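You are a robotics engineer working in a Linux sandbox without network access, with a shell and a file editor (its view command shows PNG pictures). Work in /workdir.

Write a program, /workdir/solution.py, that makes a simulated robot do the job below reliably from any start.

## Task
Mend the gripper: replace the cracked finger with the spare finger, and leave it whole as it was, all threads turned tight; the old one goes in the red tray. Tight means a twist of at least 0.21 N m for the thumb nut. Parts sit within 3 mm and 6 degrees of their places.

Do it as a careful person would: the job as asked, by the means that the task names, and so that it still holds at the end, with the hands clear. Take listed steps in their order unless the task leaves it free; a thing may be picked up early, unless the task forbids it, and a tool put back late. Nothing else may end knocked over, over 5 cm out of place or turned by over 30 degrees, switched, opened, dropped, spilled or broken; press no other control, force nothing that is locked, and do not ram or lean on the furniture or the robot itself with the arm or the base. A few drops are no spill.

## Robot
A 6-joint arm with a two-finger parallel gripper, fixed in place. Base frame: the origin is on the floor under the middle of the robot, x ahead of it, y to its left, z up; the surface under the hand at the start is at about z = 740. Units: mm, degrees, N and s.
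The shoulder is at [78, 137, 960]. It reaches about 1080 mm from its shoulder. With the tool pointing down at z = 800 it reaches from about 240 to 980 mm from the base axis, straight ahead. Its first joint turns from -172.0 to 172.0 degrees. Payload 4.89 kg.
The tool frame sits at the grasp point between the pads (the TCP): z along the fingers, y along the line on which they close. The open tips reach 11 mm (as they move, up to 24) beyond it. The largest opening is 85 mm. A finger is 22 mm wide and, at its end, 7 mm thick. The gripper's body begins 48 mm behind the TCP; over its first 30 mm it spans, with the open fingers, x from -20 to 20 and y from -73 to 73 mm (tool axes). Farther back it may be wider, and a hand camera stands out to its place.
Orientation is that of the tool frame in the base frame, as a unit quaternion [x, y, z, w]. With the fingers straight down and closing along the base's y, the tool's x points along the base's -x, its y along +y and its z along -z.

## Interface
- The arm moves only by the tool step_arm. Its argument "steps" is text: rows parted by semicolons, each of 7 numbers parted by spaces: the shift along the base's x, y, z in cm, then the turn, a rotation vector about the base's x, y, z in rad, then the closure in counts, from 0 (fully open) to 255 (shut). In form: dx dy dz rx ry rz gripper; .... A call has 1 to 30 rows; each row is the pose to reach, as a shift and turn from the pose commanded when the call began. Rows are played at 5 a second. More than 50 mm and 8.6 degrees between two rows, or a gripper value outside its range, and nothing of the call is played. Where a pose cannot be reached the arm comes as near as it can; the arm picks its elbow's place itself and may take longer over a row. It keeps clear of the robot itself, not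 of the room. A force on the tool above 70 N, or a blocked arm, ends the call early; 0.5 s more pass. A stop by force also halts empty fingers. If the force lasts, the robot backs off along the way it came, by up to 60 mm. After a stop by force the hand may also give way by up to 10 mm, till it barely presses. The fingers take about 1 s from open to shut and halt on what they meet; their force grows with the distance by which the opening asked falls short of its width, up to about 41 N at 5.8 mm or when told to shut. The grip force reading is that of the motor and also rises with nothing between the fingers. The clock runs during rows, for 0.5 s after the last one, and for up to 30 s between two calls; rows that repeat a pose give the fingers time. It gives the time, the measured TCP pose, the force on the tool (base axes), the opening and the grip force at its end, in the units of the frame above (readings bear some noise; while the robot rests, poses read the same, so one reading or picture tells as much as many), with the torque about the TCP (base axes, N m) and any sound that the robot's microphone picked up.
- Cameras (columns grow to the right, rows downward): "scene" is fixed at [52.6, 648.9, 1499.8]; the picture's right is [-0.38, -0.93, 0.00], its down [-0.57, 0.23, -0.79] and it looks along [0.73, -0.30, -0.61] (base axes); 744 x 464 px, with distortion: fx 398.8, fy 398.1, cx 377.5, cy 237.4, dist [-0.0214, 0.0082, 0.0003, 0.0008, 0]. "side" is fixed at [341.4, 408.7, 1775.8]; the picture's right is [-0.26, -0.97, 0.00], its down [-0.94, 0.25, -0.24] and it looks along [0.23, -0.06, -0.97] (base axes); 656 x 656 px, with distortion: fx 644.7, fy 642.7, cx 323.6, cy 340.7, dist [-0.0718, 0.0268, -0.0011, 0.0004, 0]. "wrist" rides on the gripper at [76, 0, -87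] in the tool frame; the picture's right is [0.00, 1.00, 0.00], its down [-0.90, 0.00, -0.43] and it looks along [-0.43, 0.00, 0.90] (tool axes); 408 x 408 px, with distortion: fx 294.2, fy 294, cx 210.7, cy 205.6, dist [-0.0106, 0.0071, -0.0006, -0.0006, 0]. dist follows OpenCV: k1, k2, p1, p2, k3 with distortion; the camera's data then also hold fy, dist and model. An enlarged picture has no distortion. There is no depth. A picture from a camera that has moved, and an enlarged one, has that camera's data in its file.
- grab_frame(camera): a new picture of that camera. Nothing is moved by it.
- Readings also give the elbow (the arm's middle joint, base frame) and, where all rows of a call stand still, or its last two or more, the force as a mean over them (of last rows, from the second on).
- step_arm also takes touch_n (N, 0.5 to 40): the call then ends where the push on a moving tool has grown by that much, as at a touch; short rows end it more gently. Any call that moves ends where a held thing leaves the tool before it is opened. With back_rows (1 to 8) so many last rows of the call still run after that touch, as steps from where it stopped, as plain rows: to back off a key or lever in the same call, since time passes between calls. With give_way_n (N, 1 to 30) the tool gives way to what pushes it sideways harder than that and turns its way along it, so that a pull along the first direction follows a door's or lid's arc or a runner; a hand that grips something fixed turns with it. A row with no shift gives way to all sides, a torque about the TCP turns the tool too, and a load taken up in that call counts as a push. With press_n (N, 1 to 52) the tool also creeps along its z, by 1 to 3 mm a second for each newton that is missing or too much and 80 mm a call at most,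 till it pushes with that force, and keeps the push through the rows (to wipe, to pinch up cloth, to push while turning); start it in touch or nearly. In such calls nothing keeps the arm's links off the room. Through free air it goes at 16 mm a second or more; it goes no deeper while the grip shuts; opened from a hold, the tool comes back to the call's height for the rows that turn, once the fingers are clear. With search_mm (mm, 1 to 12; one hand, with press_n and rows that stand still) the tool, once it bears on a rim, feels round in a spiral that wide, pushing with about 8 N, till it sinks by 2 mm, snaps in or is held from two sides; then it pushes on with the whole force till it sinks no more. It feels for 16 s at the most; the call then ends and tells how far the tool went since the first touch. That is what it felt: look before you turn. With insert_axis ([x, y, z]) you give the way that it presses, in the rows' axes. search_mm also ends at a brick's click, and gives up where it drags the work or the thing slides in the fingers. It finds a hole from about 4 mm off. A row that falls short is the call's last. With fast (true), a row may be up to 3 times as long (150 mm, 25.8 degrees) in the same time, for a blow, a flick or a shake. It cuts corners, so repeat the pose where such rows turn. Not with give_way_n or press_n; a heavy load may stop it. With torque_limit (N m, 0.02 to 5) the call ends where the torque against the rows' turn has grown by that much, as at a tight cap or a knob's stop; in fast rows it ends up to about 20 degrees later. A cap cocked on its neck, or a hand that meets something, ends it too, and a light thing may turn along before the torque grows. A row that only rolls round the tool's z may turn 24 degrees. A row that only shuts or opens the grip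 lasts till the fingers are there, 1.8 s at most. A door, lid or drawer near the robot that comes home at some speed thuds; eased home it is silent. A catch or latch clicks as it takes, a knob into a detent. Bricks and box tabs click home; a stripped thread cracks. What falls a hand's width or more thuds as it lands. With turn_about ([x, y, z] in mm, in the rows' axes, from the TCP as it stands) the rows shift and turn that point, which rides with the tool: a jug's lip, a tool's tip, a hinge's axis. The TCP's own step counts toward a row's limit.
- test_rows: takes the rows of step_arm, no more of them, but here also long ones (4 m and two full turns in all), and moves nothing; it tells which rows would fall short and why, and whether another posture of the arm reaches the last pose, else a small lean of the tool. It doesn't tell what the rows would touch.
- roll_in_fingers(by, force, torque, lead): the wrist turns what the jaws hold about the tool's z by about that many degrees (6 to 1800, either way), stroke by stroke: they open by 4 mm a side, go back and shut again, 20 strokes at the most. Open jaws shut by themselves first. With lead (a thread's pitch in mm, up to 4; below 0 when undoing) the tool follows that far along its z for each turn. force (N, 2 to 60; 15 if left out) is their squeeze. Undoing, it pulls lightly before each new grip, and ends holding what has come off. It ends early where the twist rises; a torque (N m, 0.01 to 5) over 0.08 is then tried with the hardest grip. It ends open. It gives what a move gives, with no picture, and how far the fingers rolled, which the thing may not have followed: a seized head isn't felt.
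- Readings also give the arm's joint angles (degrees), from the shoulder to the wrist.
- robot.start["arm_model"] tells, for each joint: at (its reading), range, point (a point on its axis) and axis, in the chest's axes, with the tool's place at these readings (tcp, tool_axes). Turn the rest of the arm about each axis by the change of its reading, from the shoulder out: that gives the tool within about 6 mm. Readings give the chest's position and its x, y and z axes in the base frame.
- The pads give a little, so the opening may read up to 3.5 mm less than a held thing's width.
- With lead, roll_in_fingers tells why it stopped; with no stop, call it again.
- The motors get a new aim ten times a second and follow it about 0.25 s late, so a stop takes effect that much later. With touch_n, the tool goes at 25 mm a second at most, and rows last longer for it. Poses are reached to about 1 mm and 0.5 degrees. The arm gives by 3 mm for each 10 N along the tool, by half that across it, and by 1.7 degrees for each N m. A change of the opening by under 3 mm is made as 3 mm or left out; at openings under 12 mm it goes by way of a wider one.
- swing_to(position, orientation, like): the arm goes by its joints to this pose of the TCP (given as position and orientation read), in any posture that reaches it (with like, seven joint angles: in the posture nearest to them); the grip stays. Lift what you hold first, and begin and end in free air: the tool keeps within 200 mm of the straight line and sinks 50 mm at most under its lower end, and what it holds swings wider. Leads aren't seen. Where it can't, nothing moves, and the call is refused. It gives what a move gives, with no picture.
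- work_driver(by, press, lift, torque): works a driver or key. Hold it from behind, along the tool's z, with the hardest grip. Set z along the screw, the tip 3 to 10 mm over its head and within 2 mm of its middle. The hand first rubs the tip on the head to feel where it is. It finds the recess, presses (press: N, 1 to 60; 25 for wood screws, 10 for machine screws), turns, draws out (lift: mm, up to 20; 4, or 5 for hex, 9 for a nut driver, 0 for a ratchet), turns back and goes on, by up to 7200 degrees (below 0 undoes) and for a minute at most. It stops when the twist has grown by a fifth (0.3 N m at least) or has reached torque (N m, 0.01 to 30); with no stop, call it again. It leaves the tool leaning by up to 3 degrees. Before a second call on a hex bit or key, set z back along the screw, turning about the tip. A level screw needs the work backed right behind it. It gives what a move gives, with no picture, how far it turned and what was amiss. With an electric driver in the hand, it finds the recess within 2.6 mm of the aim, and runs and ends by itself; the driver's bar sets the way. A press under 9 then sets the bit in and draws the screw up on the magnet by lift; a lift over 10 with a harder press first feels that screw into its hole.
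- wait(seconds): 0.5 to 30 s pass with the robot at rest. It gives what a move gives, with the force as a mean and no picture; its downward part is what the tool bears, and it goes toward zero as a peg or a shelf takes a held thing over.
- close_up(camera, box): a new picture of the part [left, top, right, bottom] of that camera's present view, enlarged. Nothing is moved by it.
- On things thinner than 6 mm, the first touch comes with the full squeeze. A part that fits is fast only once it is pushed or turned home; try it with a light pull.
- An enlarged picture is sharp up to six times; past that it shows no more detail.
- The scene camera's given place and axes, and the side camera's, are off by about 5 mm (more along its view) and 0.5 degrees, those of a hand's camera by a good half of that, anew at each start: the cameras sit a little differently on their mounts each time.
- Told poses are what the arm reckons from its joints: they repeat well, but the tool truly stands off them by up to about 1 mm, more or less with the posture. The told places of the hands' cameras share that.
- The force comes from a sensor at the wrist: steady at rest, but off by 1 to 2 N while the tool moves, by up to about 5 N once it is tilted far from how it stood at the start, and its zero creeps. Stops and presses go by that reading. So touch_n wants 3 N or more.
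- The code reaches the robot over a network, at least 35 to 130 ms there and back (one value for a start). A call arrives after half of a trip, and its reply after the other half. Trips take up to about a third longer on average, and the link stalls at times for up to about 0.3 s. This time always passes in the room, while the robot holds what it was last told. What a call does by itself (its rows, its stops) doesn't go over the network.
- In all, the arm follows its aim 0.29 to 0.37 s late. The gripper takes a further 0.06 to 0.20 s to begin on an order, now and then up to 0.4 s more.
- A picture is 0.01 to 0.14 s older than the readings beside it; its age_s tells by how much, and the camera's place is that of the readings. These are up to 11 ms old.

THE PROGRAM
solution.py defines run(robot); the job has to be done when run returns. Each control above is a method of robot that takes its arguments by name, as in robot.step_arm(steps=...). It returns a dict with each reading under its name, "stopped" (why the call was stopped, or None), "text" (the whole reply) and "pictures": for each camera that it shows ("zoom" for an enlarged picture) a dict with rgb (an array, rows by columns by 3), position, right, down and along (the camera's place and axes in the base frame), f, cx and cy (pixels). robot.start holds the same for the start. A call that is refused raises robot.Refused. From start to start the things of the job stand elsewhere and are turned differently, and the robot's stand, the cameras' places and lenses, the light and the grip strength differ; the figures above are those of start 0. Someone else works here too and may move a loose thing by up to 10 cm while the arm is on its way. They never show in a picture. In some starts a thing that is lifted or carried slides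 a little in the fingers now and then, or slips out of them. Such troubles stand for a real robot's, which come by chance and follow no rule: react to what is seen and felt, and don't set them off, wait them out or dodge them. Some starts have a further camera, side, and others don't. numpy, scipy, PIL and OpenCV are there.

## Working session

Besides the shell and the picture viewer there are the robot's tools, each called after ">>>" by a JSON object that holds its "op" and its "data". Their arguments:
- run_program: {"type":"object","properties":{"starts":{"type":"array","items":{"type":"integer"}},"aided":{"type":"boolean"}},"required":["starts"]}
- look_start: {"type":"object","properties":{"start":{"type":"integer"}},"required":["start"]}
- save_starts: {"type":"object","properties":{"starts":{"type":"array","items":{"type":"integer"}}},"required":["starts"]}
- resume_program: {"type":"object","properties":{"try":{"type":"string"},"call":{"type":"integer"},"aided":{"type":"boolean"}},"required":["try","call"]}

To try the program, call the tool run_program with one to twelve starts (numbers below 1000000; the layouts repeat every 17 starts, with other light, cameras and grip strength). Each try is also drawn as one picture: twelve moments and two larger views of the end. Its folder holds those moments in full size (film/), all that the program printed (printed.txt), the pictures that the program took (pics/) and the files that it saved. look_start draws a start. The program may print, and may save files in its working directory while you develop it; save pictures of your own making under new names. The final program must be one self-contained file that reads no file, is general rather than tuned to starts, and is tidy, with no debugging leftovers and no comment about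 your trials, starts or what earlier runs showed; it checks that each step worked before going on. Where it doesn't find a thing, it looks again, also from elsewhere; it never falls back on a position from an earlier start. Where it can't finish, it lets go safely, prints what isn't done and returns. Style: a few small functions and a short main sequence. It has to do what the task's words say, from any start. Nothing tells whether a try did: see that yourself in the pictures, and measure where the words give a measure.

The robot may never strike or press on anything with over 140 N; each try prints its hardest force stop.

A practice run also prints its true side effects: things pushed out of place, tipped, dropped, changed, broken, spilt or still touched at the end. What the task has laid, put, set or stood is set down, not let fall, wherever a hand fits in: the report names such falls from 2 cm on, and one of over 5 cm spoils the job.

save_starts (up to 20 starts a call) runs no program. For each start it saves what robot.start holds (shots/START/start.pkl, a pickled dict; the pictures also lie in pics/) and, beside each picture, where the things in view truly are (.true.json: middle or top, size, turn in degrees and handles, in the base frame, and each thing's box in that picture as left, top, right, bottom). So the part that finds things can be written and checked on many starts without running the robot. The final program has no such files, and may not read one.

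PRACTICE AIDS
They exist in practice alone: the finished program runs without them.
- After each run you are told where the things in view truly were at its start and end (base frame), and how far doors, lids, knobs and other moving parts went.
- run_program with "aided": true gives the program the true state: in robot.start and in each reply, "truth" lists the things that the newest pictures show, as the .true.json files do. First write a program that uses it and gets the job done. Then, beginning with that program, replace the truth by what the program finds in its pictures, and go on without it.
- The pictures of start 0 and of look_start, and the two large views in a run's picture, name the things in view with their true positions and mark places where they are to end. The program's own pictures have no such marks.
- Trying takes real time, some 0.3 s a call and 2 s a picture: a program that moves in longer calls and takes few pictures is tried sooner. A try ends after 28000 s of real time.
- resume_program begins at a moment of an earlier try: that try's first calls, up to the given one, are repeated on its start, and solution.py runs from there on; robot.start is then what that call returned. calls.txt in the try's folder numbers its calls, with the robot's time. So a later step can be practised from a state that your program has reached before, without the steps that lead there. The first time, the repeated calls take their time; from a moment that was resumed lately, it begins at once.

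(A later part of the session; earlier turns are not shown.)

```bash
cd /workdir && cat src/d_job.py
```

```text
# ---------------------------------------------------------------- finding the way round the bench

def above(pose, height):
    """The tool pointing down at that height over a pose, closing along its y."""
    return pose @ at(z=height) @ DOWN


def find_rail(hand):
    """Find the rail, work in its frame from now on, and return the cracked finger's place along it."""
    def as_told(picture):
        return View(picture, inv(hand.origin) @ camera_of(picture))

    views = [as_told(picture) for picture in hand.robot.start["pictures"].values()]
    for bearing in (0, 40, -40, 80, -80, 120, -120, None):
        score, rail, slot = max((spot_rail(view, hand.shoulder) for view in views), key=lambda found: found[0])
        for _ in range(2):
            if score > 2.8:
                hand.swing(above(rail @ at(0, -50, 0, 90), 350))
                view = hand.look()
                score, rail, slot = spot_rail(view, hand.shoulder)
                if score > 4.1:
                    hand.work_in(rail)
                    return slot
        if bearing is not None:
            hand.swing(above(at(yaw=bearing) @ at(560), 350))
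            views = [hand.look(), as_told(hand.robot.grab_frame(camera="scene")["pictures"]["scene"])]
    raise Trouble("the gripper's rail was not found")


def balance_white(hand):
    hand.travel(above(at(0, -230, 0, 90), 270))
    view = hand.look()
    front = GRID[view.shows(GRID) & (GRID[..., 1] < LANE)]
    hand.gain = TABLE_COLOUR / np.median(sample(view.image, view.pixels(front[None, ::7]))[0], axis=0)


def calibrate(hand):
    """Look at both nuts from several sides to fix the rail's frame and the camera's seat on the hand."""
    for radius in (55, 75, 100):
        views = []
        for stud, yaw, height in ((1, 90, 140), (1, 0, 85), (1, 180, 85), (0, 180, 85), (0, 0, 85), (0, 90, 140)):
            nut = at(STUDS[stud], 0, NUT_SEAT, yaw)
            hand.travel(above(nut, height))
            views.append(hand.look(None, apply(nut, (0, 0, 12)), radius))
        rail, mount = fit(BOTH_NUTS, brass, at(z=NUT_SEAT), views, slack=(6, 6, 0, 0, 0, 1),
                          reaches=(64, 48, 32, 24, 16, 11, 7, 5, 3, 2), camera_slack=(3, 3, 3, 0.3, 0.3, 0.3))
        for view in views:
            view.camera = view.camera @ mount
        if np.mean([view.agreement(BOTH_NUTS, brass, rail) for view in views]) > 0.66:
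            hand.mount = hand.mount @ mount
            return hand.work_in(rail @ at(z=-NUT_SEAT))
    raise Trouble("the thumb nuts could not be measured")


def close_look(hand, part, point):
    return hand.look(part, None if part is PLATE else point)


def look_round(hand, part, place, wide=False):
    """Views of a place from three sides."""
    views = []
    for yaw in (180 - hand.facing, 90, hand.facing):
        if wide:
            hand.travel(above(at(place[0], np.clip(place[1], -220, 50), 0, yaw) @ at(-60), 270))
        else:
            hand.travel(above(at(place[0], np.clip(place[1], -330, 50), 0, yaw), CLEAR))
        views.append(hand.look(part) if wide else close_look(hand, part, place))
    return views


def survey(hand, part, place):
    """Wide views of the table round that place. The trays that they show are noted."""
    hand.move(85)
    views = look_round(hand, part, place, wide=True)
    for tray in (RED_TRAY, GREEN_TRAY):
        mask = np.any([view.mask(tray.tone, GRID) & view.mask(tray.tone, GRID + (0, 0, 20)) for view in views], axis=0)
        for patch in patches(GRID, cv2.morphologyEx(mask.astype(np.uint8), cv2.MORPH_CLOSE, np.ones((25, 25))), 2000):
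            pose, length, width = bounds(patch)
            if abs(length - 130) < 12 and abs(width - 110) < 12:
                hand.places[tray] = pose
    return views


def vantages(near):
    """Places from which to search the table, the nearest first."""
    places = [(x, y) for x in (-270, 0, 270) for y in (0, -220)]
    return [near[:2]] + sorted(places, key=lambda place: norm(np.subtract(place, near[:2])))


def find_parking(hand):
    """Choose a free place on the table for each part."""
    views = survey(hand, None, (0, -200))
    taken = (GRID[..., 1] > LANE) | ~np.any([view.mask(bare, GRID) for view in views], axis=0)
    plate = np.any([view.mask(dark, GRID) for view in views], axis=0) & (GRID[..., 1] < LANE) & (GRID[..., 1] > -350)
    for part, size, wish in ((PLATE, (450, 100), (0, -260)), (SPARE, (130, 90), (0, -150)),
                             (NUTS[0], (80, 80), (-110, -165)), (NUTS[1], (80, 80), (110, -165))):
        blocked = cv2.medianBlur((taken & ~plate if part is PLATE else taken).astype(np.uint8), 5)
        clutter = cv2.boxFilter(blocked, cv2.CV_32F, (size[0] // 2, size[1] // 2), normalize=False)
        place = GRID.reshape(-1, 3)[np.argmin(2 * clutter + norm(GRID[..., :2] - wish, axis=2))]
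        taken |= (abs(GRID - place)[..., :2] < np.divide(size, 2) - 15).all(-1)
        hand.parking[part] = at(*place, hand.facing)
    hand.parking.update({finger: hand.parking[SPARE] for finger in hand.seats if finger.shape is SPARE.shape})


# ---------------------------------------------------------------- finding the parts

def middle_of(part, pose):
    return apply(pose, (0, 0, part.middle))


def on_rail(pose):
    return pose[2, 3] > FINGER_SEAT - 5


def search(hand, part, near):
    """Look all over the table and the rail for a part, however it lies."""
    for place in vantages(near):
        found = clumps(part, survey(hand, part, place), place)
        for clump in sorted(found, key=lambda clump: norm(clump[:3, 3] - near)):
            views = look_round(hand, part, clump[:3, 3])
            pose = best_fit(part, [*guesses_for(part, clump, views), hand.seats[part]], views)
            if pose is not None:
                return pose
    raise Trouble(f"the {part.name} was not found")


def locate(hand, part):
    """The part's pose. One that is not held in place by the rail is looked at anew."""
    pose = hand.places.pop(part, None)
    if pose is None:
        return search(hand, part, hand.last_place)
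    if on_rail(pose):
        return pose
    grip = choose_grip(hand, part, pose)
    hand.move(grip.width + GAPE)
    hand.travel(at(z=70) @ grip.tool)
    guesses = [pose @ at(x) for x in sorted(part.slides, key=abs)]      # the plate's windows all look alike
    seen = best_fit(part, guesses, [close_look(hand, part, middle_of(part, pose))], (6, 6, 1, 0, 0, 10), 0.72)
    return search(hand, part, pose[:3, 3]) if seen is None else seen


def find_tray(hand):
    last = hand.places.pop(RED_TRAY, at(-230))
    for place in vantages(last[:3, 3]):
        survey(hand, None, place)
        if RED_TRAY in hand.places:
            return hand.places[RED_TRAY]
    raise Trouble("the red tray was not found")


def is_in_tray(hand, part):
    tray = find_tray(hand)
    hand.places[part] = locate(hand, part)
    points = apply(inv(tray) @ hand.places[part], part.shape.points)
    return (abs(points).max(0) < (64, 54, 70)).all()


# ---------------------------------------------------------------- choosing grips

# stance: a frame at the part's middle whose z is about upward; plain: whether it is the grip for the part's next move
Grip = namedtuple("Grip", "tool width stance plain")


def room_for(hand, part, points):
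    return (hand.surroundings(part) + LEAFLET).distance(points).min()


def strain(hand, tool):
    """How much the wrist's roll counts against that pose of the tool."""
    return abs(wrap(yaw_of(tool @ DOWN) - hand.facing)) / 100 if abs(hand.posture(tool)[1]) < 160 else np.inf


def tray_place(hand, tray):
    """Where the cracked finger can stand in the tray, clear of its walls and with room for the hand."""
    held = inv(above(at(), 38))
    points = np.vstack([hand_shape(32).points[::3], apply(held, CRACKED.shape.points[::8])])

    def merit(pose):
        tool = at(z=-40) @ hand.within_reach(at(z=40) @ pose @ inv(held))
        return (min(room_for(hand, CRACKED, apply(tool, points)), 14) - strain(hand, tool)
                - norm(pose[:2, 3] - tray[:2, 3]) / 5 - tilt_of(tool @ DOWN) / 2)

    return max((tray @ at(x, y, TRAY_FLOOR, yaw) for x in range(-32, 33, 8) for y in range(-24, 25, 8)
                for yaw in range(0, 360, 30)), key=merit)


def stands(part, pose):
    return tilt_of(pose) < (90 if part is PLATE else UPRIGHT)


def stance_of(hand, part, pose):
    """The frame from which grips are reckoned. The top of a fallen nut or finger points against its x."""
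    if stands(part, pose) or part is PLATE:
        return pose @ at(z=part.middle) @ pitched(0 if stands(part, pose) else 180)
    yaw = np.degrees(np.arctan2(-pose[1, 2], -pose[0, 2])) if tilt_of(pose) < 160 else hand.facing
    return at(*middle_of(part, pose), yaw)


def off_the_floor(tool, width, floor):
    return at(z=max(floor + 3 - hand_shape(width).bottom(tool), 0)) @ tool


def width_within(part, pose, tool, limits):
    """The part's width along the tool's y, within those limits of the tool's x, y and z."""
    x, y, z = apply(inv(tool) @ pose, part.shape.points).T
    y = y[(abs(x) < limits[0]) & (abs(y) < limits[1]) & (z < limits[2])]
    return round(np.ptp(y)) if len(y) else 0


def grip_on(part, pose, spot, span=40, rise=0):
    """The tool's pose to grip what lies within that span of the spot, along its y, and the width between the pads."""
    tool = above(spot, 11)
    width = width_within(part, pose, tool, (11, span, 23))
    return at(z=rise) @ off_the_floor(tool, width, part.shape.bottom(pose)), width


def grips(hand, part, pose):
    """The ways to grip the part, each with what counts against it."""
    stance, level = stance_of(hand, part, pose), stands(part, pose) or part is PLATE
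    spins = range(0, 360, 30 if part in NUTS and not 30 < tilt_of(pose) < 150 else 90)
    leans, sides, rises = (0, -30, 30, -50, 50), [(0, 40)], (0, 4, 8, 13)
    if part is PLATE:       # it can also be taken by a flange alone, or by the bar beside a window
        flange, span = (22.4, 1.5) if stands(part, pose) else (16.2, 7.7)
        spins, sides, rises = (0, 180), sides + [(flange, span), (-flange, span)], (0, 4)
    for spin, lean, slide, (side, span), rise in product(spins, leans, part.slides, sides, rises):
        turned = stance @ at(yaw=spin)
        tool, width = grip_on(part, pose, turned @ at(slide, side) @ pitched(lean), span, rise)
        firm = width_within(part, pose, tool, (7, span, tip_length(width) - 4)) > width - 6
        missed = any(norm(tool - other) < 12 and norm(turn_of(inv(tool) @ other)) < 25 for other in hand.missed)
        if firm and not missed:
            plain = not (slide or side or rise) and ((spin, lean) == (0, -30) if not level
                                                     else not lean and (part in NUTS or spin % 180 == 0))
            cost = abs(lean) / 10 + abs(slide) / max(part.slides) * 4 + abs(side) / 4 + rise / 2 - 10 * plain
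            yield cost + strain(hand, tool), Grip(tool, width, turned if level else stance, plain)


def choose_grip(hand, part, pose):
    """The simplest grip that leaves the hand room to come down and close, or else the one that leaves it most."""
    def room(grip):
        wide = np.vstack([apply(grip.tool @ at(z=-back), hand_shape(grip.width + GAPE).points) for back in (0, 22, 45)])
        shut = apply(grip.tool, hand_shape(grip.width + 2).points)
        return min(room_for(hand, part, np.vstack([wide, shut])), part.shape.placed(pose).distance(wide).min() + 2)

    choices = [grip for cost, grip in sorted(grips(hand, part, pose), key=lambda rated: rated[0]) if cost < np.inf]
    return next((grip for grip in choices if room(grip) > 3.5), None) or max(choices, key=room)


# ---------------------------------------------------------------- handling the parts

def grasp(hand, part, pose, tool, width):
    """Come down over the part at that pose and close on it."""
    hover = tool @ at(z=-45)
    high = hand.within_reach(at(z=max(CLEAR - hover[2, 3], 0)) @ hover)
    hand.move(width + GAPE)
    if hand.travel(high):
        hand.align(high)
        hand.move(hand.within_reach(hover), hand.within_reach(tool), step=6, touch_n=8)
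    if norm(hand.pose[:3, 3] - tool[:3, 3]) < 3:
        hand.move(width - 10, hand.aim)
        if -3.7 < hand.reading["gripper_width"] - width < 2.3:
            hand.part, hand.held, hand.missed = part, inv(hand.aim) @ pose, []
            return
    hand.missed.append(tool)
    hand.move(width + GAPE, hand.aim, hand.aim @ at(z=-45), step=15)
    raise Setback(f"the {part.name} could not be gripped")


def release(hand):
    hand.move(hand.reading["gripper_width"] + GAPE + 3, hand.aim, at(z=45) @ hand.aim, step=15)


def lower(hand, goal, force):
    """Lower the held part toward the goal till it touches. Returns how far short it stops."""
    tool = hand.within_reach(goal @ inv(hand.held))
    hand.align(at(z=hand.aim[2, 3] - tool[2, 3]) @ tool)
    if hand.holding:
        hand.move(at(z=-8) @ tool, step=2.5, touch_n=force)
    if not hand.holding:
        raise Setback(f"the {hand.part.name} slipped out of the fingers")
    return hand.pose[2, 3] - tool[2, 3]


def set_down(hand, goal, margin=MARGIN):
    hand.carry(goal, margin)
    lower(hand, goal, 5)
    release(hand)
    if tilt_of(goal) < UPRIGHT:
        hand.places[hand.part] = goal


def turn_over(hand, pose):
    """Turn the parked plate over by one end. Once the other is back on the table, it pivots between the pads."""
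    place = hand.parking[PLATE] @ at(yaw=180 * hand.attempt)       # the arm may reach only one of the ends
    spot = place @ at(186, 0, 12)
    tool, width = grip_on(PLATE, pose, spot @ pitched(45))
    grasp(hand, PLATE, pose, tool, width)
    stops = []
    for angle in range(1, 179, 3):
        motion = place @ at(np.interp(angle, (0, 105), (-200, 200))) @ pitched(-angle) @ at(200) @ inv(place)
        motion = at(z=np.interp(angle, (0, 20, 90, 105), (0, 8, 8, 0)) - PLATE.shape.bottom(motion @ pose)) @ motion
        stops.append(motion @ spot @ pitched(np.interp(angle, (105, 180), (0, 135))) @ inv(spot) @ tool)
    if not hand.move(*stops):
        raise Setback("the keeper plate could not be turned over")
    release(hand)


def turn_up(hand, part, pose, grip):
    """Bring a fallen or hemmed-in part to a free place; with a plain grip, turn it by up to a quarter toward upright."""
    def laid(turn):
        goal = hand.parking[PLATE if part is PLATE else SPARE] @ pitched(turn) @ inv(grip.stance) @ pose
        return at(z=-part.shape.bottom(goal)) @ goal

    goal = laid(min(tilt_of(pose), 90) if grip.plain and part is not PLATE else 0)
    grasp(hand, part, pose, pose @ inv(goal) @ off_the_floor(goal @ inv(pose) @ grip.tool, grip.width, 0), grip.width)
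    x, y, z = middle_of(part, pose)
    if abs(x) < 225 and abs(y) < 45 and z < 36:
        hand.move(at(0, np.copysign(55, y) - y, 3) @ hand.aim, step=8)      # out from under the rail
    hand.carry(laid(0))
    set_down(hand, goal)
    hand.places.pop(part, None)
    hand.last_place = goal[:3, 3]
    if part is PLATE and not stands(part, goal):
        turn_over(hand, goal)


def slide_of(hand):
    """How far the held part is seen to have slid in the fingers."""
    part, tool = hand.part, hand.pose
    slides = [at(z=z) for z in range(0, max(part.middle, 12) + 1, 3)] + [at(-7), at(7)]
    guesses = [tool @ slide @ hand.held for slide in slides]
    pose = best_fit(part, guesses, [close_look(hand, part, middle_of(part, guesses[0]))], (2.5, 0.6, 2.5, 0.5, 0.5, 0.5))
    if pose is None:
        raise Setback(f"the {part.name} has shifted in the fingers")
    slide = (inv(tool) @ pose - hand.held)[:3, 3]
    return slide * (abs(slide) > (3, 3, 1.5))


def insert(hand, seat, force):
    """Put the held part into a seat that fits it closely."""
    for offset in ((0, 0), (1.2, 0), (-1.2, 0), (0, 1), (0, -1)):
        hand.carry(seat)
        hand.held = at(*slide_of(hand)) @ hand.held
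        short = lower(hand, seat @ at(*offset), force)
        if short < 3.5:
            return
        if short > 22:      # too high for a near miss
            break
    raise Setback(f"the {hand.part.name} does not go into its place")


def is_seated(hand, part):
    hand.places.pop(part, None)
    seat = hand.seats[part]
    pose = best_fit(part, [seat], look_round(hand, part, middle_of(part, seat)))
    if pose is None:
        return False
    hand.places[part], miss = pose, inv(seat) @ pose
    return norm(miss[:2, 3]) < 2.6 and miss[2, 3] < 2 and norm(turn_of(miss)) < 5


# ---------------------------------------------------------------- the threads

def regrip(hand, axis, angle):
    """The stops to let go of the nut, turn the hand to that angle about its axis and grip again."""
    here = yaw_of(inv(axis) @ hand.aim @ DOWN)
    return 40, above(axis @ at(yaw=here), 0), *[above(axis @ at(yaw=angle), 0)] * 2, 19


def unscrew(hand, nut, pose):
    """Turn the nut at that pose off its stud, pulling lightly, and end up holding it."""
    grasp(hand, nut, pose, above(pose, NUT_HOLD), 29)
    thread = NUT_SEAT + THREAD - pose[2, 3]
    for travel in np.arange(0, thread + 10 * LEAD, LEAD):
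        axis = pose @ at(z=NUT_HOLD + min(travel, thread))
        start, end = above(axis @ at(yaw=-SWING), 3), above(axis @ at(yaw=SWING), 3 + LEAD)
        if hand.move(*regrip(hand, axis, -SWING), start, end) and not hand.holding:
            raise Setback(f"the {nut.name} slipped out of the fingers")
        may_be_free = travel + 2 * LEAD > thread or hand.pose[2, 3] > end[2, 3] - 1
        if may_be_free and hand.move(at(z=12) @ end, step=2, touch_n=6) and hand.holding:
            return
    release(hand)
    raise Setback(f"the {nut.name} does not come off")


def tighten(hand, axis):
    """Turn the nut on by one stroke at most, till the twist is high enough in two of its small steps."""
    hand.move(40, hand.aim)
    slack, high = hand.twist, 0
    hand.move(*regrip(hand, axis, SWING))
    for angle in range(SWING - 4, -SWING, -4):
        hand.move(*[above(axis @ at(yaw=angle), 0)] * 2)
        high += hand.twist > slack + TIGHT
        if high == 2:
            return True
    return False


def run_down(hand, seat):
    """Run the held nut, which rests on the stud's tip, down its thread. Returns whether it got tight."""
    hand.move(seat @ at(z=THREAD - 1, yaw=-SWING) @ inv(hand.held), turn_step=8)
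    for stroke in range(32):
        axis = seat @ at(z=NUT_HOLD + max(THREAD - stroke * LEAD, 0))
        hand.move(*regrip(hand, axis, SWING))
        if not hand.holding:
            return False
        free = hand.move(above(axis @ at(yaw=-SWING), -1), turn_step=23 if stroke < 15 else 8, torque_limit=0.12)
        if not free and tighten(hand, axis):
            return True
    return False


# ---------------------------------------------------------------- the steps of the job

def get_ready(hand):
    """Find the gripper, the spare finger and room to work."""
    slot = find_rail(hand)
    balance_white(hand)
    calibrate(hand)
    hand.places = {nut: at(x, 0, NUT_SEAT, hand.facing) for nut, x in zip(NUTS, STUDS)}
    for number, x in enumerate(SLOTS, 1):
        finger = CRACKED if x == slot else SPARE._replace(name=f"finger no. {number}")
        hand.places[finger] = at(x, 0, FINGER_SEAT, hand.facing)
    hand.places[PLATE] = at(0, 0, PLATE_SEAT, hand.facing)
    hand.seats = {**hand.places, SPARE: hand.places[CRACKED]}
    hand.places.update(dict.fromkeys(STAND, at()))
    find_parking(hand)
    hand.places[SPARE] = search(hand, SPARE, np.array([270, 0, 0]))


def fetch(hand, part):
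    """Find a part, stand it up if it has fallen over, and take it; by another grip after each miss."""
    for _ in range(7):
        pose = locate(hand, part)
        for stud in STUDS * (part in NUTS):
            if norm(pose[:3, 3] - (stud, 0, NUT_SEAT + THREAD / 2)) < 7:
                return unscrew(hand, part, at(stud, 0, pose[2, 3], hand.facing))
        grip = choose_grip(hand, part, pose)
        if grip.plain and stands(part, pose):
            grasp(hand, part, grip.stance @ at(z=-part.middle), grip.tool, grip.width)
            if part is not PLATE or on_rail(pose) or not slide_of(hand)[0]:
                return
            raise Setback("the keeper plate is not gripped at its middle")
        turn_up(hand, part, pose, grip)
    raise Trouble(f"the {part.name} does not stand up")


def take_off(hand, part):
    """Take a nut or the plate off the rail and put it down on the table."""
    fetch(hand, part)
    set_down(hand, hand.parking[part])


def discard(hand, part):
    """Put the cracked finger into the red tray."""
    if is_in_tray(hand, part):
        return
    goal = tray_place(hand, hand.places[RED_TRAY])
    fetch(hand, part)
    insert(hand, goal, 5)
    release(hand)
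    hand.places[part] = goal
    if not is_in_tray(hand, part):
        raise Setback(f"the {part.name} is not in the red tray")


def put_on(hand, part):
    """Put a finger or the plate into its seat on the rail."""
    fetch(hand, part)
    insert(hand, hand.seats[part], 9)
    release(hand)
    if not is_seated(hand, part):
        raise Setback(f"the {part.name} does not sit in its place")


def refit(hand, plate):
    """See that all five fingers sit in the rail, and put the plate back over them."""
    if plate not in hand.places or on_rail(hand.places[plate]):
        take_off(hand, plate)
    for finger in hand.seats:
        if finger.tone is blue and not is_seated(hand, finger):
            put_on(hand, finger)
    put_on(hand, plate)


def screw_on(hand, nut):
    """Put a nut on its stud and turn it tight."""
    fetch(hand, nut)
    insert(hand, hand.seats[nut] @ at(z=THREAD), 5)
    tight = run_down(hand, hand.seats[nut])
    release(hand)
    if not (is_seated(hand, nut) and tight):
        raise Setback(f"the {nut.name} is not tight on its seat")


def put_down(hand):
    """Park what is held. It may hang askew, so it is given more room and has to be found anew."""
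    if hand.holding:
        set_down(hand, hand.parking[hand.part], 3 * MARGIN)
        hand.last_place = hand.places.pop(hand.part)[:3, 3]


def insist(hand, step, part):
    """Do a step. After a setback, put down what is held and try again."""
    for hand.attempt in range(7):
        try:
            if hand.attempt:
                put_down(hand)
                find_parking(hand)
            return step(hand, part)
        except Setback as setback:
            print(f"Setback: {setback}.")
            hand.last_place = hand.pose[:3, 3]
    raise Trouble("it went wrong too often")


def run(robot):
    hand = Hand(robot)
    steps = [(take_off, NUTS[0]), (take_off, NUTS[1]), (take_off, PLATE), (discard, CRACKED),
             (put_on, SPARE), (refit, PLATE), (screw_on, NUTS[0]), (screw_on, NUTS[1])]
    try:
        get_ready(hand)
        while steps:
            insist(hand, *steps[0])
            del steps[0]
        print("The gripper is mended.")
    except (Trouble, robot.Refused) as trouble:
        undone = ", ".join(f"{step.__name__.replace('_', ' ')} the {part.name}" for step, part in steps)
        print(f"Stopped: {trouble}. Not done: {undone}.")
    with suppress(Trouble, robot.Refused):
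        put_down(hand)
        hand.move(hand.within_reach(at(z=max(250 - hand.aim[2, 3], 0)) @ hand.aim))
```

>>> {"op": "run_program", "data": {"starts": [212,213,214,215,216,217,218,219,220,221,222,223]}}

```text
start 212: the program ran to its end; ended at 1077 s after 383 calls; force stops 0; side effects: none; picture: runs/042_start212/film.png
truly, at the start (base frame, mm): blue finger middle [792.0, -467.0, 820.0], turned -135.0 degrees; blue finger middle [746.0, -513.0, 820.0], turned -135.0 degrees; blue finger middle [700.0, -559.0, 820.0], turned -135.0 degrees; spare finger middle [529.0, -767.0, 772.0], turned -109.0 degrees; blue finger middle [608.0, -651.0, 820.0], turned -135.0 degrees; keeper plate middle [700.0, -559.0, 809.0], turned -135.0 degrees; thumb nut middle [826.0, -433.0, 815.0], turned -135.0 degrees; thumb nut middle [574.0, -684.0, 815.0], turned -135.0 degrees; cracked finger middle [654.0, -605.0, 820.0], turned -135.0 degrees; red tray top [847.0, -406.0, 744.0], turned 63.0 degrees
truly, at the end (base frame, mm): blue finger middle [792.0, -467.0, 820.0], turned -135.0 degrees; blue finger middle [746.0, -513.0, 820.0], turned -135.0 degrees; blue finger middle [700.0, -559.0, 820.0], turned -135.0 degrees; spare finger middle [654.0, -605.0, 820.0], turned -135.0 degrees; blue finger middle [608.0, -651.0, 820.0], turned -135.0 degrees; keeper plate middle [699.0, -559.0, 809.0], turned -135.0 degrees; thumb nut middle [826.0, -433.0, 815.0], turned -139.0 degrees; thumb nut middle [574.0, -684.0, 815.0], turned -138.0 degrees; cracked finger middle [859.0, -384.0, 772.0], turned -117.0 degrees; red tray top [847.0, -406.0, 744.0], turned 63.0 degrees; green tray middle [529.0, -767.0, 750.0], turned -109.0 degrees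; leaflet middle [871.0, -719.0, 873.0], turned -141.0 degrees
The gripper is mended.
calls 383 sim 1077.4 real 1159

start 213: the program ran to its end; ended at 1218 s after 461 calls; force stops 0; side effects: none; picture: runs/042_start213/film.png
truly, at the start (base frame, mm): blue finger middle [740.0, 480.0, 820.0], turned -90.0 degrees; blue finger middle [740.0, 415.0, 820.0], turned -90.0 degrees; blue finger middle [740.0, 350.0, 820.0], turned -90.0 degrees; spare finger middle [632.0, 45.0, 772.0], turned -84.0 degrees; blue finger middle [740.0, 220.0, 820.0], turned -90.0 degrees; keeper plate middle [740.0, 350.0, 809.0], turned -90.0 degrees; thumb nut middle [740.0, 528.0, 815.0], turned -90.0 degrees; thumb nut middle [740.0, 172.0, 815.0], turned -90.0 degrees; cracked finger middle [740.0, 285.0, 820.0], turned -90.0 degrees; red tray top [752.0, 564.0, 744.0], turned 124.0 degrees
truly, at the end (base frame, mm): blue finger middle [740.0, 480.0, 820.0], turned -90.0 degrees; blue finger middle [740.0, 415.0, 820.0], turned -90.0 degrees; blue finger middle [740.0, 350.0, 820.0], turned -90.0 degrees; spare finger middle [740.0, 285.0, 820.0], turned -90.0 degrees; blue finger middle [740.0, 220.0, 820.0], turned -90.0 degrees; keeper plate middle [740.0, 350.0, 809.0], turned -90.0 degrees; thumb nut middle [740.0, 528.0, 815.0], turned -97.0 degrees; thumb nut middle [740.0, 172.0, 815.0], turned 16.0 degrees; cracked finger middle [750.0, 581.0, 772.0], turned 94.0 degrees; red tray top [752.0, 564.0, 744.0], turned 124.0 degrees; green tray middle [633.0, 42.0, 750.0], turned -86.0 degrees; leaflet middle [1020.0, 329.0, 873.0], turned -90.0 degrees
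Setback: the right thumb nut did not get to its place.
Setback: the right thumb nut did not get to its place.
Setback: the right thumb nut did not get to its place.
The gripper is mended.
calls 461 sim 1217.9 real 1323

start 214: the program ran to its end; ended at 1037 s after 377 calls; force stops 0; side effects: none; picture: runs/042_start214/film.png
truly, at the start (base frame, mm): blue finger middle [690.0, 430.0, 820.0], turned -90.0 degrees; blue finger middle [690.0, 365.0, 820.0], turned -90.0 degrees; blue finger middle [690.0, 300.0, 820.0], turned -90.0 degrees; spare finger middle [665.0, 7.0, 772.0], turned -126.0 degrees; blue finger middle [690.0, 170.0, 820.0], turned -90.0 degrees; keeper plate middle [690.0, 300.0, 809.0], turned -90.0 degrees; thumb nut middle [690.0, 478.0, 815.0], turned -90.0 degrees; thumb nut middle [690.0, 122.0, 815.0], turned -90.0 degrees; cracked finger middle [690.0, 235.0, 820.0], turned -90.0 degrees; red tray top [678.0, 525.0, 744.0], turned 37.0 degrees; green tray middle [665.0, 7.0, 750.0], turned -126.0 degrees
truly, at the end (base frame, mm): blue finger middle [690.0, 430.0, 820.0], turned -90.0 degrees; blue finger middle [690.0, 365.0, 820.0], turned -90.0 degrees; blue finger middle [690.0, 300.0, 820.0], turned -90.0 degrees; spare finger middle [690.0, 235.0, 820.0], turned -90.0 degrees; blue finger middle [690.0, 170.0, 820.0], turned -90.0 degrees; keeper plate middle [690.0, 300.0, 809.0], turned -90.0 degrees; thumb nut middle [690.0, 478.0, 815.0], turned -94.0 degrees; thumb nut middle [690.0, 122.0, 815.0], turned -97.0 degrees; cracked finger middle [674.0, 531.0, 772.0], turned 97.0 degrees; red tray top [678.0, 525.0, 744.0], turned 37.0 degrees; green tray middle [665.0, 7.0, 750.0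], turned -126.0 degrees; leaflet middle [898.0, 239.0, 873.0], turned -84.0 degrees
The gripper is mended.
calls 377 sim 1036.6 real 1160

start 215: the program ran to its end; ended at 1123 s after 406 calls; force stops 0; side effects: none; picture: runs/042_start215/film.png
truly, at the start (base frame, mm): blue finger middle [640.0, 380.0, 820.0], turned -90.0 degrees; blue finger middle [640.0, 315.0, 820.0], turned -90.0 degrees; blue finger middle [640.0, 250.0, 820.0], turned -90.0 degrees; spare finger middle [770.0, -58.0, 772.0], turned -61.0 degrees; blue finger middle [640.0, 120.0, 820.0], turned -90.0 degrees; keeper plate middle [640.0, 250.0, 809.0], turned -90.0 degrees; thumb nut middle [640.0, 428.0, 815.0], turned -90.0 degrees; thumb nut middle [640.0, 72.0, 815.0], turned -90.0 degrees; cracked finger middle [640.0, 185.0, 820.0], turned -90.0 degrees; red tray top [602.0, 467.0, 744.0], turned 67.0 degrees; red tray middle [602.0, 467.0, 750.0], turned 67.0 degrees
truly, at the end (base frame, mm): blue finger middle [640.0, 380.0, 820.0], turned -90.0 degrees; blue finger middle [640.0, 315.0, 820.0], turned -90.0 degrees; blue finger middle [640.0, 250.0, 820.0], turned -90.0 degrees; spare finger middle [640.0, 185.0, 820.0], turned -90.0 degrees; blue finger middle [640.0, 120.0, 820.0], turned -90.0 degrees; keeper plate middle [640.0, 251.0, 809.0], turned -90.0 degrees; thumb nut middle [640.0, 428.0, 815.0], turned -94.0 degrees; thumb nut middle [640.0, 72.0, 815.0], turned -90.0 degrees; cracked finger middle [587.0, 472.0, 772.0], turned -23.0 degrees; red tray top [602.0, 467.0, 744.0], turned 67.0 degrees; green tray middle [770.0, -58.0, 750.0], turned -61.0 degrees; leaflet middle [858.0, 322.0, 873.0], turned -91.0 degrees
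Setback: the left thumb nut could not be gripped.
The gripper is mended.
calls 406 sim 1123.0 real 1201

start 216: the program ran to its end; ended at 1022 s after 376 calls; force stops 0; side effects: none; picture: runs/042_start216/film.png
truly, at the start (base frame, mm): blue finger middle [740.0, 480.0, 820.0], turned -90.0 degrees; blue finger middle [740.0, 415.0, 820.0], turned -90.0 degrees; blue finger middle [740.0, 350.0, 820.0], turned -90.0 degrees; spare finger middle [675.0, 125.0, 772.0], turned -52.0 degrees; blue finger middle [740.0, 220.0, 820.0], turned -90.0 degrees; keeper plate middle [740.0, 350.0, 809.0], turned -90.0 degrees; thumb nut middle [740.0, 528.0, 815.0], turned -90.0 degrees; thumb nut middle [740.0, 172.0, 815.0], turned -90.0 degrees; cracked finger middle [740.0, 285.0, 820.0], turned -90.0 degrees; red tray top [663.0, 571.0, 744.0], turned 88.0 degrees; green tray middle [675.0, 125.0, 750.0], turned -52.0 degrees
truly, at the end (base frame, mm): blue finger middle [740.0, 480.0, 820.0], turned -90.0 degrees; blue finger middle [740.0, 415.0, 820.0], turned -90.0 degrees; blue finger middle [740.0, 350.0, 820.0], turned -90.0 degrees; spare finger middle [740.0, 285.0, 820.0], turned -90.0 degrees; blue finger middle [740.0, 220.0, 820.0], turned -90.0 degrees; keeper plate middle [740.0, 349.0, 809.0], turned -90.0 degrees; thumb nut middle [740.0, 528.0, 815.0], turned -94.0 degrees; thumb nut middle [740.0, 172.0, 815.0], turned -94.0 degrees; cracked finger middle [663.0, 571.0, 772.0], turned -93.0 degrees; red tray top [663.0, 571.0, 744.0], turned 88.0 degrees; green tray middle [675.0, 125.0, 750.0], turned -52.0 degrees; leaflet middle [998.0, 336.0, 873.0], turned -89.0 degrees
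The gripper is mended.
calls 376 sim 1021.6 real 1106

start 217: the program ran to its end; ended at 1247 s after 460 calls; force stops 0; side effects: none; picture: runs/042_start217/film.png
truly, at the start (base frame, mm): blue finger middle [380.0, -640.0, 820.0], turned 180.0 degrees; blue finger middle [315.0, -640.0, 820.0], turned 180.0 degrees; blue finger middle [250.0, -640.0, 820.0], turned 180.0 degrees; spare finger middle [47.0, -515.0, 772.0], turned -149.0 degrees; blue finger middle [120.0, -640.0, 820.0], turned 180.0 degrees; keeper plate middle [250.0, -640.0, 809.0], turned 180.0 degrees; thumb nut middle [428.0, -640.0, 815.0], turned 180.0 degrees; thumb nut middle [72.0, -640.0, 815.0], turned 180.0 degrees; cracked finger middle [185.0, -640.0, 820.0], turned 180.0 degrees; red tray top [464.0, -625.0, 744.0], turned 144.0 degrees; box of dowels middle [-118.0, -1025.0, 760.0], turned 179.0 degrees; box of shims middle [-50.0, -1029.0, 768.0], turned -179.0 degrees; box of fittings middle [-186.0, -1029.0, 764.0], turned 177.0 degrees; box of filters middle [-254.0, -1025.0, 768.0], turned -178.0 degrees; green tray middle [47.0, -515.0, 750.0], turned -149.0 degrees; leaflet middle [225.0, -916.0, 873.0], turned -170.0 degrees
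truly, at the end (base frame, mm): blue finger middle [380.0, -640.0, 820.0], turned 180.0 degrees; blue finger middle [315.0, -640.0, 820.0], turned 180.0 degrees; blue finger middle [250.0, -640.0, 820.0], turned 180.0 degrees; spare finger middle [185.0, -641.0, 820.0], turned 180.0 degrees; blue finger middle [120.0, -640.0, 820.0], turned 180.0 degrees; keeper plate middle [250.0, -641.0, 809.0], turned -180.0 degrees; thumb nut middle [428.0, -640.0, 815.0], turned -94.0 degrees; thumb nut middle [72.0, -640.0, 815.0], turned 179.0 degrees; cracked finger middle [487.0, -633.0, 772.0], turned -6.0 degrees; red tray top [464.0, -625.0, 744.0], turned 143.0 degrees; green tray middle [47.0, -515.0, 750.0], turned -149.0 degrees; leaflet middle [225.0, -916.0, 873.0], turned -170.0 degrees
Setback: the left thumb nut could not be gripped.
Setback: the left thumb nut did not get to its place.
The gripper is mended.
calls 460 sim 1247.0 real 1302

start 218: the program ran to its end; ended at 1310 s after 479 calls; force stops 0; side effects: none; picture: runs/042_start218/film.png
truly, at the start (base frame, mm): blue finger middle [640.0, 380.0, 820.0], turned -90.0 degrees; blue finger middle [640.0, 315.0, 820.0], turned -90.0 degrees; blue finger middle [640.0, 250.0, 820.0], turned -90.0 degrees; spare finger middle [696.0, -46.0, 772.0], turned -83.0 degrees; blue finger middle [640.0, 120.0, 820.0], turned -90.0 degrees; keeper plate middle [640.0, 250.0, 809.0], turned -90.0 degrees; thumb nut middle [640.0, 428.0, 815.0], turned -90.0 degrees; thumb nut middle [640.0, 72.0, 815.0], turned -90.0 degrees; cracked finger middle [640.0, 185.0, 820.0], turned -90.0 degrees; red tray top [682.0, 509.0, 744.0], turned -20.0 degrees
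truly, at the end (base frame, mm): blue finger middle [640.0, 380.0, 820.0], turned -90.0 degrees; blue finger middle [640.0, 315.0, 820.0], turned -90.0 degrees; blue finger middle [640.0, 250.0, 820.0], turned -90.0 degrees; spare finger middle [640.0, 185.0, 820.0], turned -90.0 degrees; blue finger middle [640.0, 120.0, 820.0], turned -90.0 degrees; keeper plate middle [640.0, 251.0, 809.0], turned -90.0 degrees; thumb nut middle [640.0, 428.0, 815.0], turned -98.0 degrees; thumb nut middle [640.0, 72.0, 815.0], turned -94.0 degrees; cracked finger middle [682.0, 507.0, 772.0], turned 100.0 degrees; red tray top [682.0, 509.0, 744.0], turned -20.0 degrees; green tray middle [696.0, -46.0, 750.0], turned -83.0 degrees; leaflet middle [928.0, 227.0, 873.0], turned -101.0 degrees
Setback: the cracked finger did not get to its place.
The gripper is mended.
calls 479 sim 1310.4 real 1495

start 219: the program ran to its end; ended at 1021 s after 376 calls; force stops 0; side effects: none; picture: runs/042_start219/film.png
truly, at the start (base frame, mm): blue finger middle [640.0, 430.0, 820.0], turned -90.0 degrees; blue finger middle [640.0, 365.0, 820.0], turned -90.0 degrees; blue finger middle [640.0, 300.0, 820.0], turned -90.0 degrees; spare finger middle [525.0, 65.0, 772.0], turned -88.0 degrees; blue finger middle [640.0, 170.0, 820.0], turned -90.0 degrees; keeper plate middle [640.0, 300.0, 809.0], turned -90.0 degrees; thumb nut middle [640.0, 478.0, 815.0], turned -90.0 degrees; thumb nut middle [640.0, 122.0, 815.0], turned -90.0 degrees; cracked finger middle [640.0, 235.0, 820.0], turned -90.0 degrees; red tray middle [674.0, 495.0, 750.0], turned 31.0 degrees; green tray middle [525.0, 65.0, 750.0], turned -88.0 degrees
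truly, at the end (base frame, mm): blue finger middle [640.0, 430.0, 820.0], turned -90.0 degrees; blue finger middle [640.0, 365.0, 820.0], turned -90.0 degrees; blue finger middle [640.0, 300.0, 820.0], turned -90.0 degrees; spare finger middle [640.0, 235.0, 820.0], turned -90.0 degrees; blue finger middle [640.0, 170.0, 820.0], turned -90.0 degrees; keeper plate middle [641.0, 301.0, 809.0], turned -90.0 degrees; thumb nut middle [640.0, 478.0, 815.0], turned -94.0 degrees; thumb nut middle [640.0, 122.0, 815.0], turned -94.0 degrees; cracked finger middle [693.0, 495.0, 772.0], turned -179.0 degrees; red tray top [674.0, 495.0, 744.0], turned 31.0 degrees; green tray middle [525.0, 65.0, 750.0], turned -88.0 degrees; leaflet middle [931.0, 297.0, 873.0], turned -87.0 degrees; red tray middle [674.0, 495.0, 750.0], turned 31.0 degrees
The gripper is mended.
calls 376 sim 1021.3 real 1128

start 220: the program ran to its end; ended at 1026 s after 378 calls; force stops 0; side effects: none; picture: runs/042_start220/film.png
truly, at the start (base frame, mm): blue finger middle [640.0, 430.0, 820.0], turned -90.0 degrees; blue finger middle [640.0, 365.0, 820.0], turned -90.0 degrees; blue finger middle [640.0, 300.0, 820.0], turned -90.0 degrees; spare finger middle [542.0, 35.0, 772.0], turned -116.0 degrees; blue finger middle [640.0, 170.0, 820.0], turned -90.0 degrees; keeper plate middle [640.0, 300.0, 809.0], turned -90.0 degrees; thumb nut middle [640.0, 478.0, 815.0], turned -90.0 degrees; thumb nut middle [640.0, 122.0, 815.0], turned -90.0 degrees; cracked finger middle [640.0, 235.0, 820.0], turned -90.0 degrees; red tray top [714.0, 520.0, 744.0], turned -96.0 degrees
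truly, at the end (base frame, mm): blue finger middle [640.0, 430.0, 820.0], turned -90.0 degrees; blue finger middle [640.0, 365.0, 820.0], turned -90.0 degrees; blue finger middle [640.0, 300.0, 820.0], turned -90.0 degrees; spare finger middle [640.0, 235.0, 820.0], turned -90.0 degrees; blue finger middle [640.0, 170.0, 820.0], turned -90.0 degrees; keeper plate middle [641.0, 301.0, 809.0], turned -90.0 degrees; thumb nut middle [640.0, 478.0, 815.0], turned -97.0 degrees; thumb nut middle [640.0, 122.0, 815.0], turned -94.0 degrees; cracked finger middle [699.0, 524.0, 772.0], turned -95.0 degrees; red tray top [714.0, 520.0, 744.0], turned -96.0 degrees; green tray middle [542.0, 35.0, 750.0], turned -116.0 degrees; leaflet middle [915.0, 269.0, 873.0], turned -85.0 degrees
The gripper is mended.
calls 378 sim 1026.1 real 1142

start 221: the program ran to its end; ended at 1076 s after 404 calls; force stops 0; side effects: none; picture: runs/042_start221/film.png
truly, at the start (base frame, mm): blue finger middle [640.0, 480.0, 820.0], turned -90.0 degrees; blue finger middle [640.0, 415.0, 820.0], turned -90.0 degrees; blue finger middle [640.0, 350.0, 820.0], turned -90.0 degrees; spare finger middle [589.0, 42.0, 772.0], turned -125.0 degrees; blue finger middle [640.0, 220.0, 820.0], turned -90.0 degrees; keeper plate middle [640.0, 350.0, 809.0], turned -90.0 degrees; thumb nut middle [640.0, 528.0, 815.0], turned -90.0 degrees; thumb nut middle [640.0, 172.0, 815.0], turned -90.0 degrees; cracked finger middle [640.0, 285.0, 820.0], turned -90.0 degrees; red tray top [636.0, 627.0, 744.0], turned -152.0 degrees
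truly, at the end (base frame, mm): blue finger middle [640.0, 480.0, 820.0], turned -90.0 degrees; blue finger middle [640.0, 415.0, 820.0], turned -90.0 degrees; blue finger middle [640.0, 350.0, 820.0], turned -90.0 degrees; spare finger middle [640.0, 285.0, 820.0], turned -90.0 degrees; blue finger middle [640.0, 220.0, 820.0], turned -90.0 degrees; keeper plate middle [640.0, 351.0, 809.0], turned -90.0 degrees; thumb nut middle [640.0, 528.0, 815.0], turned -90.0 degrees; thumb nut middle [640.0, 172.0, 815.0], turned -91.0 degrees; cracked finger middle [636.0, 627.0, 772.0], turned -92.0 degrees; red tray top [636.0, 627.0, 744.0], turned -152.0 degrees; green tray middle [589.0, 42.0, 750.0], turned -125.0 degrees; leaflet middle [831.0, 328.0, 873.0], turned -90.0 degrees
Setback: the left thumb nut did not get to its place.
The gripper is mended.
calls 404 sim 1076.2 real 1122

start 222: the program ran to its end; ended at 1060 s after 381 calls; force stops 0; side effects: none; picture: runs/042_start222/film.png
truly, at the start (base frame, mm): blue finger middle [740.0, 80.0, 820.0], turned -90.0 degrees; blue finger middle [740.0, 15.0, 820.0], turned -90.0 degrees; blue finger middle [740.0, -50.0, 820.0], turned -90.0 degrees; spare finger middle [781.0, -385.0, 772.0], turned -78.0 degrees; blue finger middle [740.0, -180.0, 820.0], turned -90.0 degrees; keeper plate middle [740.0, -50.0, 809.0], turned -90.0 degrees; thumb nut middle [740.0, 128.0, 815.0], turned -90.0 degrees; thumb nut middle [740.0, -228.0, 815.0], turned -90.0 degrees; cracked finger middle [740.0, -115.0, 820.0], turned -90.0 degrees; red tray top [716.0, 159.0, 744.0], turned 146.0 degrees
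truly, at the end (base frame, mm): blue finger middle [740.0, 80.0, 820.0], turned -90.0 degrees; blue finger middle [740.0, 15.0, 820.0], turned -90.0 degrees; blue finger middle [740.0, -50.0, 820.0], turned -90.0 degrees; spare finger middle [740.0, -115.0, 820.0], turned -90.0 degrees; blue finger middle [740.0, -180.0, 820.0], turned -90.0 degrees; keeper plate middle [740.0, -51.0, 809.0], turned -90.0 degrees; thumb nut middle [740.0, 128.0, 815.0], turned -94.0 degrees; thumb nut middle [740.0, -228.0, 815.0], turned -77.0 degrees; cracked finger middle [700.0, 178.0, 772.0], turned -33.0 degrees; red tray top [716.0, 159.0, 744.0], turned 146.0 degrees; green tray middle [781.0, -385.0, 750.0], turned -78.0 degrees; leaflet middle [930.0, -60.0, 873.0], turned -87.0 degrees
The gripper is mended.
calls 381 sim 1060.2 real 1152

start 223: the program ran to its end; ended at 1028 s after 375 calls; force stops 0; side effects: none; picture: runs/042_start223/film.png
truly, at the start (base frame, mm): blue finger middle [640.0, 430.0, 820.0], turned -90.0 degrees; blue finger middle [640.0, 365.0, 820.0], turned -90.0 degrees; blue finger middle [640.0, 300.0, 820.0], turned -90.0 degrees; spare finger middle [538.0, 41.0, 772.0], turned -111.0 degrees; blue finger middle [640.0, 170.0, 820.0], turned -90.0 degrees; keeper plate middle [640.0, 300.0, 809.0], turned -90.0 degrees; thumb nut middle [640.0, 478.0, 815.0], turned -90.0 degrees; thumb nut middle [640.0, 122.0, 815.0], turned -90.0 degrees; cracked finger middle [640.0, 235.0, 820.0], turned -90.0 degrees; red tray top [672.0, 547.0, 744.0], turned -106.0 degrees
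truly, at the end (base frame, mm): blue finger middle [640.0, 430.0, 820.0], turned -90.0 degrees; blue finger middle [640.0, 365.0, 820.0], turned -90.0 degrees; blue finger middle [640.0, 300.0, 820.0], turned -90.0 degrees; spare finger middle [640.0, 235.0, 820.0], turned -90.0 degrees; blue finger middle [640.0, 170.0, 820.0], turned -90.0 degrees; keeper plate middle [641.0, 299.0, 809.0], turned -90.0 degrees; thumb nut middle [640.0, 478.0, 815.0], turned -96.0 degrees; thumb nut middle [640.0, 122.0, 815.0], turned -91.0 degrees; cracked finger middle [673.0, 546.0, 772.0], turned -75.0 degrees; red tray top [672.0, 547.0, 744.0], turned -105.0 degrees; green tray middle [538.0, 41.0, 750.0], turned -111.0 degrees; leaflet middle [908.0, 313.0, 873.0], turned -80.0 degrees
The gripper is mended.
calls 375 sim 1027.5 real 1161
```

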